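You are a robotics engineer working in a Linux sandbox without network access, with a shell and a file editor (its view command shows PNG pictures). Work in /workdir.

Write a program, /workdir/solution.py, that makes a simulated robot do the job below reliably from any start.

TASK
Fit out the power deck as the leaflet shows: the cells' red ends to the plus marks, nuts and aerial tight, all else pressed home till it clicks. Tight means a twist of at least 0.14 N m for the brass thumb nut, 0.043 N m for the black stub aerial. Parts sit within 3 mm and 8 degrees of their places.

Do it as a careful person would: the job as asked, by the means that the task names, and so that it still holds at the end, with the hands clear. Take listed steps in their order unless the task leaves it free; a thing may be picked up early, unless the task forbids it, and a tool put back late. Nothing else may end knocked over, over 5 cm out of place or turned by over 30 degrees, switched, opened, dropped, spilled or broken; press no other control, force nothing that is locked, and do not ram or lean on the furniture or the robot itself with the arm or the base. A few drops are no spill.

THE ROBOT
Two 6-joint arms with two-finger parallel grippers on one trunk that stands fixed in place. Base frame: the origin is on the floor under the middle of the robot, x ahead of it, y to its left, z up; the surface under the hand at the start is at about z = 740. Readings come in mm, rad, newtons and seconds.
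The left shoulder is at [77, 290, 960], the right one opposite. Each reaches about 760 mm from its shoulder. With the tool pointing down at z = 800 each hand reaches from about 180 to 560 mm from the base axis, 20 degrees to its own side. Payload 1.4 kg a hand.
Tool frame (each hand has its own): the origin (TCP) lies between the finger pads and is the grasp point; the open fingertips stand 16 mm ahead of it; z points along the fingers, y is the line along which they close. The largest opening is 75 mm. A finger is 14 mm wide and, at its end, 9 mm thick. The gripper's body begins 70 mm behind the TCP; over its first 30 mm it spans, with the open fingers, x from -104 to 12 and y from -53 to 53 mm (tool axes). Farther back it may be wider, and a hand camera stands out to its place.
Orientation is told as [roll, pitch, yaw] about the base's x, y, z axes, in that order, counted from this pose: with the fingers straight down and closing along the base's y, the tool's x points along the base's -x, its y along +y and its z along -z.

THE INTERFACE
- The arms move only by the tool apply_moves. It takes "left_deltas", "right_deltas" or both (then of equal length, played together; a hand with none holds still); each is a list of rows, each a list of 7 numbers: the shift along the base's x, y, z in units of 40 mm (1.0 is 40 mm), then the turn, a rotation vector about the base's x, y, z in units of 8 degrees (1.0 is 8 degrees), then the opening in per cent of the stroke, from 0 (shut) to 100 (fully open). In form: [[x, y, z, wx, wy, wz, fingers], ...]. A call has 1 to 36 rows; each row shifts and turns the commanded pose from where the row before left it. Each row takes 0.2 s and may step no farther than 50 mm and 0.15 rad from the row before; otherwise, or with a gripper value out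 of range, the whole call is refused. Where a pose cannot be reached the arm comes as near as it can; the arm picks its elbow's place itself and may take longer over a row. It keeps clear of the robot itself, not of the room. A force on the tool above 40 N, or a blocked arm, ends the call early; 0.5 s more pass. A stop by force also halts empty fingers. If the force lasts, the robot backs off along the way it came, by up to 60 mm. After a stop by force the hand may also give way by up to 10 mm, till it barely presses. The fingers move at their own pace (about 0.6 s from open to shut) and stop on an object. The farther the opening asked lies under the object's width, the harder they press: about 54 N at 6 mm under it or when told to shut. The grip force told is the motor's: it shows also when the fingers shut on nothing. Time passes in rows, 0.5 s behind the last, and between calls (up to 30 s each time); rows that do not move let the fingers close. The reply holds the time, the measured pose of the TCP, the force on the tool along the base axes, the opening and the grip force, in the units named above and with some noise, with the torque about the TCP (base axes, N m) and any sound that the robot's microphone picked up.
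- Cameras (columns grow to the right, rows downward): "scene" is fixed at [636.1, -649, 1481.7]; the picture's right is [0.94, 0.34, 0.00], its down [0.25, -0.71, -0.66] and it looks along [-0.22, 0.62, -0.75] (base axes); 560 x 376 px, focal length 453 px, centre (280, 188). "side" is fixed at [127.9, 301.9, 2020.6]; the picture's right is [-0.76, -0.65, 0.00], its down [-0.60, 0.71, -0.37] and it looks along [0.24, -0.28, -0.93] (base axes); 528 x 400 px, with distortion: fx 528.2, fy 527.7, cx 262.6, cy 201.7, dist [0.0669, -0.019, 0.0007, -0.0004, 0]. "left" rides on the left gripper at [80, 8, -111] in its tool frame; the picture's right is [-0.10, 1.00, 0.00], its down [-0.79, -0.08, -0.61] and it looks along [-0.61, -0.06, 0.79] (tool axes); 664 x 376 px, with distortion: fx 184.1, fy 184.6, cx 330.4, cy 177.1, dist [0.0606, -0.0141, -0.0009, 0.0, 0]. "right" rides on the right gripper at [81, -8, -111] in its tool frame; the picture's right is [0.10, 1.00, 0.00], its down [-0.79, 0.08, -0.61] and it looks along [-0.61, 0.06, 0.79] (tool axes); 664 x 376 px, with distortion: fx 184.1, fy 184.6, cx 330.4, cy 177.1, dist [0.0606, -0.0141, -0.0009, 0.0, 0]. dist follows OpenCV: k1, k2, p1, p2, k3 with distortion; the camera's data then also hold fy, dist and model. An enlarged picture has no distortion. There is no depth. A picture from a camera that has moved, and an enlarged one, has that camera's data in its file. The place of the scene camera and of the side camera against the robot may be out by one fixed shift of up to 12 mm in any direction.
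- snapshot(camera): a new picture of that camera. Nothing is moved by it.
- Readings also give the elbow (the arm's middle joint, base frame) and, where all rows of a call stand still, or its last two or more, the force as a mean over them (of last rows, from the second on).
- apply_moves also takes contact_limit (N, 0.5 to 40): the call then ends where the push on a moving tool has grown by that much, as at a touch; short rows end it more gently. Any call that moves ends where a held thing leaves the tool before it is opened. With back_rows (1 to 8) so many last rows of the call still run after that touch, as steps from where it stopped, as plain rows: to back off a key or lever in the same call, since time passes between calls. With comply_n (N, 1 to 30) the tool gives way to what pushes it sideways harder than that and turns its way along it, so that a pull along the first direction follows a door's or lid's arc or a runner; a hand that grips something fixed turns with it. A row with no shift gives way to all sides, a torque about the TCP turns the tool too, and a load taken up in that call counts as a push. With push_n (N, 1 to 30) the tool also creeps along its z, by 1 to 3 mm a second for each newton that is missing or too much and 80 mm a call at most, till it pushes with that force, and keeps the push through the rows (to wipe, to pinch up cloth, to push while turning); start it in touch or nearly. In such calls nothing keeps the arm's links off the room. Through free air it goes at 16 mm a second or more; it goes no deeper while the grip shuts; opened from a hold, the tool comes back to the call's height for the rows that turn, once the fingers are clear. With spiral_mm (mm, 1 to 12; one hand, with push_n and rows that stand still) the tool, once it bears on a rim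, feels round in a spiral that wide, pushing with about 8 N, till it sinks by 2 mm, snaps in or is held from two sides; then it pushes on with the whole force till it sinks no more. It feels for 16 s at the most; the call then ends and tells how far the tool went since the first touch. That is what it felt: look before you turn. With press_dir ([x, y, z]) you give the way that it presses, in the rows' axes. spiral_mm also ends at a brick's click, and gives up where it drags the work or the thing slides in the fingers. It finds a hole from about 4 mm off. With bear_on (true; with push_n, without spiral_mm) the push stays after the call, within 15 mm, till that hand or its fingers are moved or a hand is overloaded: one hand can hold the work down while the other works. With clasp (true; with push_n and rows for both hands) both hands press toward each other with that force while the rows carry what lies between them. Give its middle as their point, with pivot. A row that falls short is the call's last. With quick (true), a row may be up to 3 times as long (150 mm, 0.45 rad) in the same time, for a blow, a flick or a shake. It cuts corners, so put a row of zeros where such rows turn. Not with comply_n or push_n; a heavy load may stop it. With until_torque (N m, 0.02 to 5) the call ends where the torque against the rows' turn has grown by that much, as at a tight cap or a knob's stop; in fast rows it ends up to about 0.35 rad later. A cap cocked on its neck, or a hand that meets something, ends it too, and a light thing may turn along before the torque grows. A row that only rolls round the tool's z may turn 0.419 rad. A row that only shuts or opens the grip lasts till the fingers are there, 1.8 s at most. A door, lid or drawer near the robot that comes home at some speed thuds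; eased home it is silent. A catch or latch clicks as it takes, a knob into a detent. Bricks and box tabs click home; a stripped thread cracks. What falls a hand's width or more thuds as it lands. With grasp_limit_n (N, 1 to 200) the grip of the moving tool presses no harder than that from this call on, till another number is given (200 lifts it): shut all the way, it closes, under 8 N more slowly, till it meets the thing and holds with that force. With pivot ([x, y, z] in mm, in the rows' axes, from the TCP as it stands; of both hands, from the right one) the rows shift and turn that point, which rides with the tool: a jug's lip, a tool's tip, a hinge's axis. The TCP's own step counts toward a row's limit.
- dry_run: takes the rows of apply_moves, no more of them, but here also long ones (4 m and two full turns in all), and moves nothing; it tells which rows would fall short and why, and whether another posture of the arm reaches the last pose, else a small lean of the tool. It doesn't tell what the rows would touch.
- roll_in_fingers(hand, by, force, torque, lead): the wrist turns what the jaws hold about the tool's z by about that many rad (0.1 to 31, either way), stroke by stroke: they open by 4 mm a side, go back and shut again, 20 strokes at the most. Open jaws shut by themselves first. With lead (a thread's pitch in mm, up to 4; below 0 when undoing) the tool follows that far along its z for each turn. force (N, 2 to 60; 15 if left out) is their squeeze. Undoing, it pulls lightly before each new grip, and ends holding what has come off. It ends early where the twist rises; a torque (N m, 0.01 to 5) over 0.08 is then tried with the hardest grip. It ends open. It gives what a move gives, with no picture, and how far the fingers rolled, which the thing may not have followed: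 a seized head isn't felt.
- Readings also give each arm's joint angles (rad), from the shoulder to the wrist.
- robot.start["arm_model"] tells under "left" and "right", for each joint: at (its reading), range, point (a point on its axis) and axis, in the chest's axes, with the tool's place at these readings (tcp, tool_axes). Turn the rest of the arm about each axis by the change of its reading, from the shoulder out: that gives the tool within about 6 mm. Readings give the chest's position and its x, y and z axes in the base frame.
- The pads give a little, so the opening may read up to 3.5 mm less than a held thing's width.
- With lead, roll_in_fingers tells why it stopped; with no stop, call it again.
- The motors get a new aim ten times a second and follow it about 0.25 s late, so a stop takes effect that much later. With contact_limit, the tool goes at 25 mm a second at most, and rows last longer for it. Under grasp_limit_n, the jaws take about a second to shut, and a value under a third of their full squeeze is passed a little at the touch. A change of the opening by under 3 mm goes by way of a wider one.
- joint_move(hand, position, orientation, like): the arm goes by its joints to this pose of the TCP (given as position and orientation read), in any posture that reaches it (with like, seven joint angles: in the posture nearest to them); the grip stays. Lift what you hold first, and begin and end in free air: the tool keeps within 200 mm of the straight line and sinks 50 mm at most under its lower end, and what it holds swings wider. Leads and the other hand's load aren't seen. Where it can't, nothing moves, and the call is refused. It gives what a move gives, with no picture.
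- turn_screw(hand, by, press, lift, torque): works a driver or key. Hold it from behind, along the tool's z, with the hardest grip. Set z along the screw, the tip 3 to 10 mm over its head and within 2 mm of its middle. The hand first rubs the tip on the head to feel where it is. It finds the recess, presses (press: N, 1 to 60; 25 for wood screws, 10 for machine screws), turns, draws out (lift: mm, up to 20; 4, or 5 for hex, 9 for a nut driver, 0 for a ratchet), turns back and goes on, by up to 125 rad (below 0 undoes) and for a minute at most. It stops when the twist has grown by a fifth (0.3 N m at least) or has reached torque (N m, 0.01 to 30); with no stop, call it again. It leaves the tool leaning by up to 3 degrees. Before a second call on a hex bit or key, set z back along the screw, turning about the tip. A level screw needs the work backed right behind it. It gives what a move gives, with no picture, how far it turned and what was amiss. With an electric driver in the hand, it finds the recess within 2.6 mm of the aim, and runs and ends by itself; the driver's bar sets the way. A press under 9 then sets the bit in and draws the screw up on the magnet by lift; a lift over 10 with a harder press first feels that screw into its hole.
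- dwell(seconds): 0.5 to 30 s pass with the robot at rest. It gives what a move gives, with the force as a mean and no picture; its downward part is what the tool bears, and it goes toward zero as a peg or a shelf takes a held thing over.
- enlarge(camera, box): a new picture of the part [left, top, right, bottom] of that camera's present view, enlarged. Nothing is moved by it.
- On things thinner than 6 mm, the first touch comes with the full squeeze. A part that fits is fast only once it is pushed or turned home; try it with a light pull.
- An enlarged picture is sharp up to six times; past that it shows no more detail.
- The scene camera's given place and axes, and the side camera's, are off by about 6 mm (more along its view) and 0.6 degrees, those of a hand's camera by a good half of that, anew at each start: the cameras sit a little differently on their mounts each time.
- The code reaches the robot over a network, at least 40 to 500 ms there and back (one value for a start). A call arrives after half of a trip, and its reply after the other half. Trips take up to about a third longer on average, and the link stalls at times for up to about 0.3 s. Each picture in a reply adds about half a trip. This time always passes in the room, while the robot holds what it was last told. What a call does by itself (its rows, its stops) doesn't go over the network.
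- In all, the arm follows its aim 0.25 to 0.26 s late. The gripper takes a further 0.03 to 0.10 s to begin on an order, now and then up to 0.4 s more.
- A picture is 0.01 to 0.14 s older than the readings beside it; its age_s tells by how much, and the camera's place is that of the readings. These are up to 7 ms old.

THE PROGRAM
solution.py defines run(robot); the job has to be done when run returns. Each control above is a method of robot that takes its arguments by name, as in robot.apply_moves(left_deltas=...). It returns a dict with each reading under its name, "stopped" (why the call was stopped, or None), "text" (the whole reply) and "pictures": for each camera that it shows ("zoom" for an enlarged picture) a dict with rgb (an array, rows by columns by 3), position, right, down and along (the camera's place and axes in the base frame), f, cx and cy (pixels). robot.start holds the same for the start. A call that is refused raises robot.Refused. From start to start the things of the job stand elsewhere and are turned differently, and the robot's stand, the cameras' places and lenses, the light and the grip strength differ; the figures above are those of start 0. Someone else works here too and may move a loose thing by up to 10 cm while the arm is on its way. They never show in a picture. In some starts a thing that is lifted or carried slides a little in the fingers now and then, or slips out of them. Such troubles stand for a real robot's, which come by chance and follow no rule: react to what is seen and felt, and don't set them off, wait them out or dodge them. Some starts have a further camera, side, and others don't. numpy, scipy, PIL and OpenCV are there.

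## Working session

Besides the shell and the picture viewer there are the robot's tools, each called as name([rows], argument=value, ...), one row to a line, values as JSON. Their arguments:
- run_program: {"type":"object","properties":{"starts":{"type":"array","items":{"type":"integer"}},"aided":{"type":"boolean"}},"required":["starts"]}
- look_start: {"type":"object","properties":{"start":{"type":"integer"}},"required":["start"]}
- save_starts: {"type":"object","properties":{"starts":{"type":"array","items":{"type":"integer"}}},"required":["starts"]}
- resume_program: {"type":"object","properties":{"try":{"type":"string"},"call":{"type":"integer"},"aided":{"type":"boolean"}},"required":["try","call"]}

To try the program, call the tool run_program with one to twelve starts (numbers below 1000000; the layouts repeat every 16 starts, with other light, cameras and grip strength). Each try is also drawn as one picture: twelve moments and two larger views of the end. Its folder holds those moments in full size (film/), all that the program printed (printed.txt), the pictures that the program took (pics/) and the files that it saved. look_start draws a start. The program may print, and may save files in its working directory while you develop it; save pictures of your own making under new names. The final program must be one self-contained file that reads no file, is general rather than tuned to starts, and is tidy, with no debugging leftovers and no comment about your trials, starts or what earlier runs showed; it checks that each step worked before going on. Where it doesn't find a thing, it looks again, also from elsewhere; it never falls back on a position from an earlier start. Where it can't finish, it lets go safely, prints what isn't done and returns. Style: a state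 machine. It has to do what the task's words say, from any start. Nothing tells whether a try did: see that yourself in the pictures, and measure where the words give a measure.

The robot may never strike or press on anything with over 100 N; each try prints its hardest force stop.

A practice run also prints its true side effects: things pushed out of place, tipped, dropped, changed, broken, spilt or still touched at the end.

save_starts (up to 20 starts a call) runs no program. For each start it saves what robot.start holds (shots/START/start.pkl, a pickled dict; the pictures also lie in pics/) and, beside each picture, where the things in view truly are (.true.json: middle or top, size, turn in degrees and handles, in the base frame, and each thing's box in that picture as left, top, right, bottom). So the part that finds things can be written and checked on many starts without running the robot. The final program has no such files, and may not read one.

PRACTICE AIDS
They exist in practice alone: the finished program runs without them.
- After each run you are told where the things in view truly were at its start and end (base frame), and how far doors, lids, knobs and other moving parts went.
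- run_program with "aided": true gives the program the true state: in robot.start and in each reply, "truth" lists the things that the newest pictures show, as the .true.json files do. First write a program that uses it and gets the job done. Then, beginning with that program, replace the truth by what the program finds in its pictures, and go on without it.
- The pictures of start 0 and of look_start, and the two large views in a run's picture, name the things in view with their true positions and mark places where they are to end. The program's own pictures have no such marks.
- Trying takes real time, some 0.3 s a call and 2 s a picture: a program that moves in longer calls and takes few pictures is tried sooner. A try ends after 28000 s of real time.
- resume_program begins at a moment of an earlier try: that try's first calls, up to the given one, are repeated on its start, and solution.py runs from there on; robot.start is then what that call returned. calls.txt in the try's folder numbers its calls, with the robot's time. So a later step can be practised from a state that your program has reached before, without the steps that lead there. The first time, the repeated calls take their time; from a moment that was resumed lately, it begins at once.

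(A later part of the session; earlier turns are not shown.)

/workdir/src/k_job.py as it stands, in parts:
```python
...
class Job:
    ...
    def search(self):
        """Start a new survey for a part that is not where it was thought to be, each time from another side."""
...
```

```bash
cd /workdir; ls runs | tail -15; for r in runs/021_*; do grep -H -B3 "  pushed" $r/dbg.txt | grep -v sight | cut -c6-150; done | head -90
```

```text
020_start104
020_start97
020_start98
021_start112
021_start113
021_start114
021_start115
021_start116
021_start117
021_start118
021_start119
021_start121
021_start123
021_start124
021_start125
021_start112/dbg.txt-1017     push 31.01 [-2.1  3.7 27.6] [  3.35   3.18 -10.44] 0.0
021_start112/dbg.txt-1018     push 30.34 [-2.7  2.6 29.3] [  3.48   3.77 -11.49] 0.0
021_start112/dbg.txt-1019     push 28.39 [-2.5  2.9 30.2] [  4.11   4.59 -11.44] 0.0
021_start112/dbg.txt:1019   pushed True [-2.5  2.9 30.2]
021_start113/dbg.txt-440     push 51.0 [-0.7  4.8 27.4] [  0.51  -0.2  -12.28] 0.2
021_start113/dbg.txt-441     push 49.68 [ 1.9  5.  29.5] [  2.36  -0.43 -12.99] 0.2
021_start113/dbg.txt-442     push 47.75 [ 1.6  5.1 31.1] [  2.8   -0.68 -13.27] 0.2
021_start113/dbg.txt:442   pushed True [ 1.6  5.1 31.1]

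021_start113/dbg.txt-1069     push 28.94 [-1.4  1.5 29.8] [ -0.12   4.14 -16.96] 0.0
021_start113/dbg.txt-1070     push 27.48 [-0.4  1.2 29.1] [  0.33   5.19 -17.46] 0.0
021_start113/dbg.txt-1071     push 25.91 [-0.9  2.  31.2] [  0.89   5.96 -17.71] 0.0
021_start113/dbg.txt:1071   pushed True [-0.9  2.  31.2]
021_start114/dbg.txt-586     push 43.86 [ 0.9  1.9 28.3] [  4.77  -1.6  -20.87] 0.0
021_start114/dbg.txt-587     push 42.34 [ 3.9  2.4 29.3] [  5.46  -2.47 -21.57] 0.0
021_start114/dbg.txt-588     push 40.76 [ 3.1  1.3 32. ] [  6.35  -2.32 -21.89] 0.0
021_start114/dbg.txt:588   pushed True [ 3.1  1.3 32. ]

021_start114/dbg.txt-980     push 29.87 [-0.6  0.9 26.4] [ -1.61   3.14 -16.24] 0.0
021_start114/dbg.txt-981     push 29.23 [-1.4 -0.2 30. ] [ -1.02   4.47 -16.85] 0.0
021_start114/dbg.txt-982     push 28.33 [-0.2  2.1 30.3] [ -0.77   5.02 -17.72] 0.0
021_start114/dbg.txt:982   pushed True [-0.2  2.1 30.3]
021_start115/dbg.txt-611     push 42.34 [-2.4  3.2 28. ] [  3.35   3.74 -12.78] 0.2
021_start115/dbg.txt-612     push 41.36 [-2.5  3.5 30. ] [  4.26   4.64 -13.51] 0.2
021_start115/dbg.txt-613     push 39.67 [-2.8  2.3 30.1] [  4.69   4.95 -13.82] 0.2
021_start115/dbg.txt:613   pushed False [-2.8  2.3 30.1]

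021_start115/dbg.txt-629     push 41.9 [-4.   2.9 28.7] [  3.45   4.47 -12.85] 0.0
021_start115/dbg.txt-630     push 40.5 [-3.1  3.4 30. ] [  4.07   5.17 -13.28] 0.0
021_start115/dbg.txt-631     push 39.3 [-2.1  4.7 30.6] [  4.81   5.78 -13.98] 0.0
021_start115/dbg.txt:631   pushed False [-2.1  4.7 30.6]

021_start115/dbg.txt-652     push 33.13 [ 2.  -2.7 29.8] [  6.53   4.3  -19.47] 0.0
021_start115/dbg.txt-653     push 31.85 [ 1.7 -3.6 29.9] [  7.26   4.76 -20.09] 0.0
021_start115/dbg.txt-654     push 31.9 [ 1.6 -3.6 31.5] [  7.53   5.22 -21.81] 0.0
021_start115/dbg.txt:654   pushed False [ 1.6 -3.6 31.5]

021_start115/dbg.txt-673     push 36.57 [ 4.5 -2.3 29.7] [  4.23   4.04 -17.68] 0.2
021_start115/dbg.txt-674     push 35.15 [ 3.1 -2.6 28.9] [  4.79   4.98 -18.36] 0.2
021_start115/dbg.txt-675     push 33.43 [ 2.4 -4.6 30.7] [  5.35   5.94 -18.32] 0.2
021_start115/dbg.txt:675   pushed False [ 2.4 -4.6 30.7]

021_start115/dbg.txt-697     push 46.67 [ 2.  -4.2 28.8] [  5.12   4.87 -20.54] 0.0
021_start115/dbg.txt-698     push 44.77 [ 3.8 -3.1 30. ] [  5.82   5.76 -20.9 ] 0.0
021_start115/dbg.txt-699     push 43.94 [ 1.2 -4.2 31.1] [  6.54   6.57 -21.3 ] 0.0
021_start115/dbg.txt:699   pushed True [ 1.2 -4.2 31.1]

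021_start115/dbg.txt-1161     push 31.01 [-2.4  1.3 28.9] [  2.88   1.72 -12.89] 0.4
021_start115/dbg.txt-1162     push 29.49 [-2.8  1.7 29.4] [  3.71   2.52 -13.34] 0.4
021_start115/dbg.txt-1163     push 28.63 [-1.4  2.4 30.9] [  4.07   3.24 -14.27] 0.4
021_start115/dbg.txt:1163   pushed True [-1.4  2.4 30.9]
021_start116/dbg.txt-544     push 44.68 [ 4.4 -1.2 29.6] [  4.78   3.63 -17.06] 0.1
021_start116/dbg.txt-545     push 42.75 [ 1.5 -2.  29.3] [  5.53   4.28 -17.54] 0.1
021_start116/dbg.txt-546     push 41.81 [ 1.1 -3.5 30.7] [  5.99   4.23 -18.77] 0.1
021_start116/dbg.txt:546   pushed True [ 1.1 -3.5 30.7]

021_start116/dbg.txt-602     push 47.14 [ 2.5 -1.5 25.6] [  1.7    0.59 -13.73] 0.0
021_start116/dbg.txt-603     push 46.48 [ 1.3 -1.7 27.2] [  2.78   1.1  -15.05] 0.0
021_start116/dbg.txt-604     push 45.52 [ 3.2 -2.1 30.8] [  3.56   2.12 -15.86] 0.0
021_start116/dbg.txt:604   pushed True [ 3.2 -2.1 30.8]
021_start117/dbg.txt-917     push 30.43 [-1.4  0.6 25.5] [  1.12   2.29 -15.86] 0.0
021_start117/dbg.txt-918     push 29.89 [-2.2  0.6 27.6] [  1.92   3.42 -17.11] 0.0
021_start117/dbg.txt-919     push 29.36 [-1.2  1.7 30.5] [  2.45   4.36 -18.23] 0.0
021_start117/dbg.txt:919   pushed True [-1.2  1.7 30.5]
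021_start118/dbg.txt-1079     push 43.7 [-5.7  2.4 27.7] [ 1.93  2.59 -7.63] 0.0
021_start118/dbg.txt-1080     push 43.0 [-6.5  2.8 27.7] [ 2.91  3.58 -8.88] 0.0
021_start118/dbg.txt-1081     push 42.68 [-6.5  2.4 30.6] [ 3.33  4.18 -9.9 ] 0.0
021_start118/dbg.txt:1081   pushed False [-6.5  2.4 30.6]

021_start118/dbg.txt-1095     push 31.09 [-2.5  2.1 28.8] [ 3.21  4.94 -9.21] 0.0
021_start118/dbg.txt-1096     push 29.47 [-2.9  2.2 29.4] [ 3.94  6.3  -9.21] 0.0
021_start118/dbg.txt-1097     push 29.54 [-3.1  1.5 33.1] [  4.77   6.82 -10.3 ] 0.0
021_start118/dbg.txt:1097   pushed True [-3.1  1.5 33.1]
021_start119/dbg.txt-1163     push 29.42 [-1.2  1.  28. ] [  0.02   3.79 -16.58] 0.0
021_start119/dbg.txt-1164     push 29.04 [-1.1  1.7 29.9] [  0.07   4.41 -17.92] 0.0
021_start119/dbg.txt-1165     push 26.73 [-0.7  2.8 31.4] [  0.59   5.25 -17.32] 0.0
021_start119/dbg.txt:1165   pushed True [-0.7  2.8 31.4]
021_start121/dbg.txt-725     push 45.06 [ 1.5 -0.3 28.4] [  4.93   1.02 -16.21] 0.0
021_start121/dbg.txt-726     push 43.82 [ 0.7 -0.1 29.1] [  6.04   0.8  -17.1 ] 0.0
021_start121/dbg.txt-727     push 41.73 [ 0.6 -0.3 30.3] [  7.24   1.27 -16.96] 0.0
021_start121/dbg.txt:727   pushed True [ 0.6 -0.3 30.3]

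021_start121/dbg.txt-1270     push 31.12 [-2.2  2.2 28.4] [ 3.34  3.59 -9.67] 0.0
021_start121/dbg.txt-1271     push 29.49 [-2.9  2.1 29.8] [ 4.5   4.72 -9.93] 0.0
021_start121/dbg.txt-1272     push 28.55 [-4.4  4.4 32.5] [  5.31   5.55 -10.64] 0.0
021_start121/dbg.txt:1272   pushed True [-4.4  4.4 32.5]
021_start123/dbg.txt-962     push 49.1 [ 2.1 -1.6 23.2] [ 2.25  1.13 -8.64] 0.2
021_start123/dbg.txt-963     push 48.86 [ 3.  -1.1 26.5] [  4.2    2.18 -10.31] 0.2
021_start123/dbg.txt-964     push 47.96 [ 3.2 -1.2 30.4] [  5.23   3.1  -11.15] 0.2
021_start123/dbg.txt:964   pushed False [ 3.2 -1.2 30.4]
```

```bash
cd /workdir; cat > /tmp/ph.py <<'EOF'
import glob,re
for f in sorted(glob.glob('/workdir/runs/021_*/dbg.txt')):
    L=[l for l in open(f) if 'sight' not in l and 'route' not in l]
    for i,l in enumerate(L):
        if '  pushed' in l:
            j=i-1; ps=[]
            while ' push ' in L[j] or 'said' in L[j]:
                m=re.search(r'push ([-\d.]+) \[ *([-\d.]+) +([-\d.]+) +([-\d.]+)',L[j])
                ps.append('%.1f@%.0f'%(float(m[1]),float(m[4])) if m else L[j].split()[-1]); j-=1
            r=next((x for x in L[i:] if 'result' in x),'')
            print(f.split('/')[3][-3:],l.split()[0],' '.join(ps[::-1][:5]),'|',re.sub(r'\s+',' ',r)[4:75])
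EOF
python3 /tmp/ph.py; grep -v "sight\|route" runs/021_start124/dbg.txt | awk '$1>=775 && $1<=830' | cut -c1-170
```

```text
112 1019 snap 31.1@9 31.2@12 31.4@16 31.9@20 |  result receiver 0.59 [ 0.73 -0.13 1.16] [-1.08 1.15 -1.56] True 
113 442 snap 51.0@10 51.2@13 51.2@16 51.5@22 | result clamp 0.91 [ 0.24 0.32 -0.23] [0.13 0.58 0.04] True 
113 1071 snap 30.3@5 30.6@8 30.6@13 30.8@16 |  result receiver 0.63 [0.24 0.15 0.83] [-1.28 -0.27 -1.5 ] True 
114 588 snap 46.0@9 46.1@9 45.6@12 45.5@13 | result driver 0.86 [ 0.15 -0.46 0.52] [0.54 0.1 0.55] True 
114 982 snap 31.0@8 30.7@9 31.0@13 30.8@15 | result receiver 0.62 [0.26 0.13 0.86] [-1.33 -0.42 -1.31] True 
115 613 42.6@9 42.7@14 42.9@16 43.1@19 43.3@24 | result charger 0.89 [0.28 0.2 0.73] [0.37 0.43 0.38] False 
115 631 42.7@10 42.8@13 43.0@19 42.7@21 43.4@25 | result charger 0.87 [0.28 0.23 0.58] [0.41 0.44 0.26] False 
115 654 37.7@6 37.1@7 37.2@9 38.0@15 37.7@15 | result cell 0.72 [ 0.21 -0.21 -0.47] [-0.41 -0.74 -0.54] False 
115 675 37.9@9 37.6@10 37.7@15 37.8@17 38.0@20 | result cell 0.78 [ 0.06 -0.22 -0.46] [-0.02 -0.63 0.33] False 
115 699 snap 49.9@8 50.1@11 49.7@12 50.0@18 | result clamp 1.0 [-0.33 -0.22 1.48] [1.75 1.69 0.55] True 
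115 1163 snap 31.2@12 31.4@16 31.6@20 31.7@22 |  result receiver 0.6 [ 0.39 -0.07 0.18] [-3.07 0.41 -1.7 ] True 
116 546 snap 46.5@10 46.7@14 46.6@16 46.7@17 | result driver 0.81 [-0.23 -0.67 0.87] [-0.48 0.57 0.47] True 
116 604 snap 47.1@11 47.2@14 47.4@18 47.1@20 | result driver 0.83 [-0.04 -0.48 0.64] [-0.34 0.75 -0.09] True 
117 919 snap 30.2@8 30.4@12 30.6@14 30.5@16 | result receiver 0.59 [-0.03 0.01 -0.86] [-3.53 -0.37 -2.07] True 
118 1081 45.4@17 45.6@23 45.6@27 43.7@28 43.0@28 |  result red fuse 0.85 [ 0.28 0.44 -0.02] [ 0.97 -0.01 -0.12] False 
118 1097 snap 30.9@9 31.4@14 31.8@18 32.5@26 |  result receiver 0.64 [0.53 0.04 0.42] [-1.08 0.32 -1.37] True 
119 1165 snap 31.1@12 31.0@14 31.1@17 30.6@20 |  result receiver 0.56 [0.4 0.06 1.35] [ 3.03 -0.2 -1.43] True 
121 727 snap 45.6@8 45.5@11 45.8@16 46.0@19 | result driver 0.85 [-0.08 -0.42 0.16] [-0.38 0.43 0.19] True 
121 1272 snap 31.1@5 31.2@10 31.5@14 31.9@20 |  result receiver 0.53 [ 0.69 0.35 -0.96] [-3.64 0.02 -2.14] True 
123 964 48.5@13 48.9@19 49.1@23 48.9@26 48.0@30 | result arming link 0.8 [-0.31 -0.05 0.27] [ 0.2 -1.33 -0.03] False 
123 979 snap 30.5@8 31.1@12 31.1@15 31.2@20 | result receiver 0.56 [ 0.02 0.13 -0.69] [-1.45 -0.68 -2.17] True 
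124 806 36.5@13 36.9@19 37.5@24 36.7@27 34.6@30 | result receiver 0.66 [-0.56 0.37 2.28] [-2.6 -0.58 0.64] True 
124 920 36.9@20 37.3@27 36.1@29 35.4@33 | result receiver 0.68 [ 0.16 -0.65 3.82] [ 0.41 3.19 -0.14] False 
124 933 36.5@16 37.0@21 37.1@28 35.2@29 35.1@32 | result receiver 0.74 [ 0.4 -0.2 2.46] [ 0.26 -0.4 0.16] False 
125 1206 snap 31.1@9 30.4@11 30.4@13 30.8@17 |  result receiver 0.61 [ 0.36 0.06 -0.24] [-3.66 -1. -1.98] True 
781 pick miss [ 0.12  0.74 -0.54] touch False False gap 34.5 [ 0.22 -0.36  0.34]
784 held 0.72 0.86 [ 0.17 -0.03  0.94  0.06  0.17  0.08] 34.5 False
784 align [ 1.32  0.03  5.42 -0.05 -0.02  0.16] [0. 0.]
786 held 0.73 0.87 [ 0.02 -0.13 -0.03  0.34 -0.04  0.2 ] 34.5 False
786 align [ 0.15 -0.54  0.49  0.23  0.32  0.07] [0. 0.]
789    said  snap
790   at [0.77 1.35 3.85] [0.34 0.09 0.26] F [-1.8 -0.7  7.3] lag [-2.67 -0.13 -2.33]
791   pressed True 3.63 [-4.4  0.5  6.6]
795   result receiver 0.76 [-0.27  0.98  3.42] [-0.88 -1.82  0.36] True
801     push 36.45 [-1.1 -0.2 13.3] [ 0.35 -0.6  -4.19] 0.1
802     push 36.89 [-1.8 -1.8 18.7] [ 0.72 -1.08 -5.78] 0.1
803     push 37.51 [-1.5 -2.7 24.5] [ 1.42 -1.26 -7.54] 0.1
804     push 36.68 [-2.3 -4.  27.4] [ 2.26 -2.06 -8.26] 0.1
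805     push 34.59 [-2.5 -3.6 29.5] [ 5.32 -3.16 -7.7 ] 0.1
806     push 34.71 [-4.9 -4.  33.1] [ 5.83 -3.52 -9.19] 0.1
806   pushed True [-4.9 -4.  33.1]
809   result receiver 0.66 [-0.56  0.37  2.28] [-2.6  -0.58  0.64] True
809 == choose  t 1682.5 cpu 464
811 observe left [283.09  90.14   8.04] [('arming link', 0.9)]
811 plan arming link left tilt 22.5 cost 1.33 seat [ 74. -33.   0.] width 12.0 [ 6.86 -0.   26.93] 0.3
813 close 0.83 0.89 [ 1.01  0.28 -1.47 -0.61 -1.4  -0.24] lowest -1.38
819 pick miss [-0.95  1.01  0.09] touch False False gap 10.5 [ 2.96 -1.35  0.6 ]
822 held 0.49 0.76 [ 0.94 -0.09 -1.96  0.58  3.45  0.49] 10.5 False
822 align [-2.1   3.26  4.78  2.4   3.05 -0.6 ] [0. 0.]
825 held 0.47 0.73 [ 0.08  0.11 -0.18 -0.12  0.1   0.3 ] 10.5 False
825 align [-0.64 -0.36 -0.98  0.43  0.1  -0.46] [0. 0.]
828     push 35.24 [-3.6  2.4 14.9] [-0.32 -0.33 -1.47] 10.5
828   at [0.53 0.23 9.16] [ 0.1   0.14 -0.24] F [-3.6  2.4 14.9] lag [-0.32 -0.33 -1.47]
829 held 0.44 0.73 [-2.02  0.07  1.   -0.18 -6.47 -0.17] 10.5 False
```

```bash
cd /workdir; grep -v "sight\|route" runs/021_start119/dbg.txt | awk '$1>=190 && $1<=250' | cut -c1-150; echo; grep -v "sight\|route" runs/021_start124/dbg.txt | awk '$1>=245 && $1<=290' | cut -c1-150; echo;  grep -v "sight\|route" runs/021_start112/dbg.txt | awk '$1>=255 && $1<=266' | cut -c1-150 | head; grep -h "  first" runs/021_*/dbg.txt | cut -c1-100 | head -12
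```

```text
190   stroke 6 29 twist 0.021 T [0.09 0.11 0.05] F [ 0.9 -3.1  3.9] [-0.52 -0.03 -1.4 ] 20.7
194   stroke 7 29 twist 0.077 T [0.07 0.06 0.05] F [ 1.8 -2.8  2.7] [-0.86 -0.2  -1.02] 20.6
198   stroke 8 29 twist 0.082 T [ 0.11  0.09 -0.04] F [ 2.4 -3.4 -0.1] [-0.6   0.17 -0.66] 20.7
202   stroke 9 29 twist 0.073 T [-0.05  0.03  0.06] F [ 2.5 -1.8  0.5] [-4.09 -0.3   0.51] 20.2
206   stroke 10 29 twist 0.099 T [-0.04 -0.05  0.02] F [1.7 1.8 0. ] [-6.93 -1.7   0.63] 17.5
210    said stopped in row 17 (left hand): the held thing left the tool; the commanded pose is now the 
210   stroke 11 29 twist 0.000 T [-0.01 -0.04 -0.06] F [ 1.4 -1.1 -0.9] [0. 0. 0.] 0.0
215    said stopped in row 26 (left hand): the held thing left the tool; the commanded pose is now the 
215   stroke 12 29 twist 0.000 T [-0.05 -0.06  0.01] F [0.  1.5 0.2] [0. 0. 0.] 0.0
219   stroke 13 29 twist 0.231 T [-0.01  0.05  0.23] F [ 2.  -3.6  2. ] [1.65 2.04 0.79] 20.8
223   tighten twist 0.499 0.37 T [0.   0.02 0.35] F [ 0.4 -0.3  0.2]
224   tighten twist 0.618 0.47 T [-0.07 -0.04  0.43] F [-2.2  2.2 -0.3]
228   result thumb nut 0.59 [ 0.3  -0.23  0.77] [ 0.3  -0.14 -0.1 ] True
229 board 0.84 653 [ 0.59 -0.4   0.7  -0.18  0.   -0.41] [ 0.07 -0.03]
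229 == choose  t 625.6 cpu 133
231 observe left [-124.35  233.11    0.18] [('charger', 0.95), ('thumb nut', 0.91)]
231 plan thumb nut left tilt 22.5 cost 3.99 seat None width 22.2 [ 9.67 -0.   26.97] 0.3
233 close 0.71 0.95 [ 1.17  0.4   0.21  0.23 -0.1   1.69] lowest 0.25
241 pick miss [-0.42  0.15 -0.12] touch False False gap 20.2 [ 1.44 -0.53  1.57]
244 held 0.8 0.97 [ 0.69  0.    0.88 -0.1   0.27  0.  ] 20.1 False
249 down -1.14

245   stroke 5 30 twist 0.050 T [-0.01  0.12  0.01] F [ 0.3 -1.9  6.3] [ 0.94 -0.26 -1.84] 20.9
249   stroke 6 30 twist -0.001 T [-0.04 -0.18  0.03] F [-0.7 -0.6  1.5] [-0.13 -1.53 -1.51] 20.3
253   stroke 7 30 twist -0.001 T [0.07 0.09 0.04] F [ 1.6 -0.9 -1.6] [ 0.03 -0.9  -2.29] 20.7
257    said stopped in row 29 (left hand): the held thing left the tool; the commanded pose is now the 
257   stroke 8 30 twist 0.000 T [0.03 0.01 0.03] F [-0.5  1.   0. ] [0. 0. 0.] 0.1
261    said stopped in row 29 (left hand): the held thing left the tool; the commanded pose is now the 
261   stroke 9 30 twist 0.000 T [0.04 0.02 0.  ] F [ 1.   0.8 -0.4] [0. 0. 0.] 0.0
265    said stopped in row 16 (left hand): the held thing left the tool; the commanded pose is now the 
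265   stroke 10 30 twist 0.000 T [ 0.   -0.01 -0.03] F [-1.   0.1  0.3] [0. 0. 0.] 0.0
270    said stopped in row 14 (left hand): the held thing left the tool; the commanded pose is now the 
270   stroke 11 30 twist 0.000 T [ 0.   -0.01 -0.03] F [ 1.6  0.1 -1.5] [0. 0. 0.] 0.0
275   stroke 12 30 twist 0.094 T [ 0.09 -0.02  0.15] F [-1.3  0.5  0.8] [-3.98 -4.58 -0.55] 20.1
279   tighten twist 0.464 0.43 T [ 0.08 -0.22  0.44] F [-3.4 -1.8  2. ]
280   tighten twist 0.520 0.44 T [ 0.1  -0.09  0.4 ] F [-3.  -1.4  1.4]
284   result thumb nut 0.72 [0.37 0.02 0.33] [-0.52 -0.34  0.18] True
285 board 0.92 1455 [ 0.41  0.46  0.66  0.06  0.14 -0.17] [0.36 0.77]
285 == choose  t 769.1 cpu 143
287 observe left [  1.33 240.56   0.06] [('cell', 1.0), ('aerial', 0.91), ('blue fuse', 0.88), ('relay', 0.82)]
287 plan cell left tilt 0.0 cost 0.06 seat [-66.  -17.    4.3] width 18.0 [-0.  0. 22.] 0.3
289 close 0.91 0.97 [-1.92 -1.63 -1.92  0.31 -0.1  -0.34] lowest -1.66

261   at [0.56 0.19 4.44] [-0.14 -0.3  -0.24] F [1.7 0.7 4.8] lag [-0.3   0.23 -2.79]
262   span 29 14
263    said stopped in row 26 (right hand): the held thing left the tool; the commanded pose is now th 
263 TROUBLE Trouble('a part slipped out of the fingers')
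264 TROUBLE Trouble('a part slipped out of the fingers')
265 TROUBLE Trouble('a part slipped out of the fingers')
266 TROUBLE Trouble('a part slipped out of the fingers')
168   first [-1.09 -0.43  3.05] [ 2.4  1.5 -2.2] [-0.01  0.04  0.02]
974   first [-1.33 -0.15  2.09] [ 0.1 -1.8  3.3] [ 0.05 -0.01  0.04]
167   first [-0.26  0.81  1.87] [-2.3  1.3 -1.1] [-0.06 -0.01  0.06]
268   first [1.21 0.79 1.77] [ 3.7 -3.8 -1.1] [ 0.03 -0.01  0.05]
1017   first [-3.08  3.79  1.61] [-2.1 -0.9  0.2] [0.06 0.   0.01]
137   first [-0.38  1.23  2.61] [ 3.1 -2.2 -1.9] [0.1  0.02 0.02]
238   first [0.21 1.26 1.36] [ 1.3 -1.3  2.4] [-0.06  0.    0.05]
927   first [0.59 0.53 1.25] [3.7 2.1 1.4] [-0.03  0.01 -0.02]
156   first [-1.08 -1.02  1.86] [-1.3 -1.6 -1.2] [-0.01 -0.03  0.02]
249   first [ 0.28 -0.63  2.2 ] [ 1.  -2.1  0. ] [-0.01  0.04  0.01]
1091   first [-0.47 -0.11  0.69] [2.5 0.9 0.1] [0.01 0.04 0.03]
138   first [-0.4   0.81  1.84] [ 3.   0.8 -0.3] [-0.01  0.08  0.  ]
```

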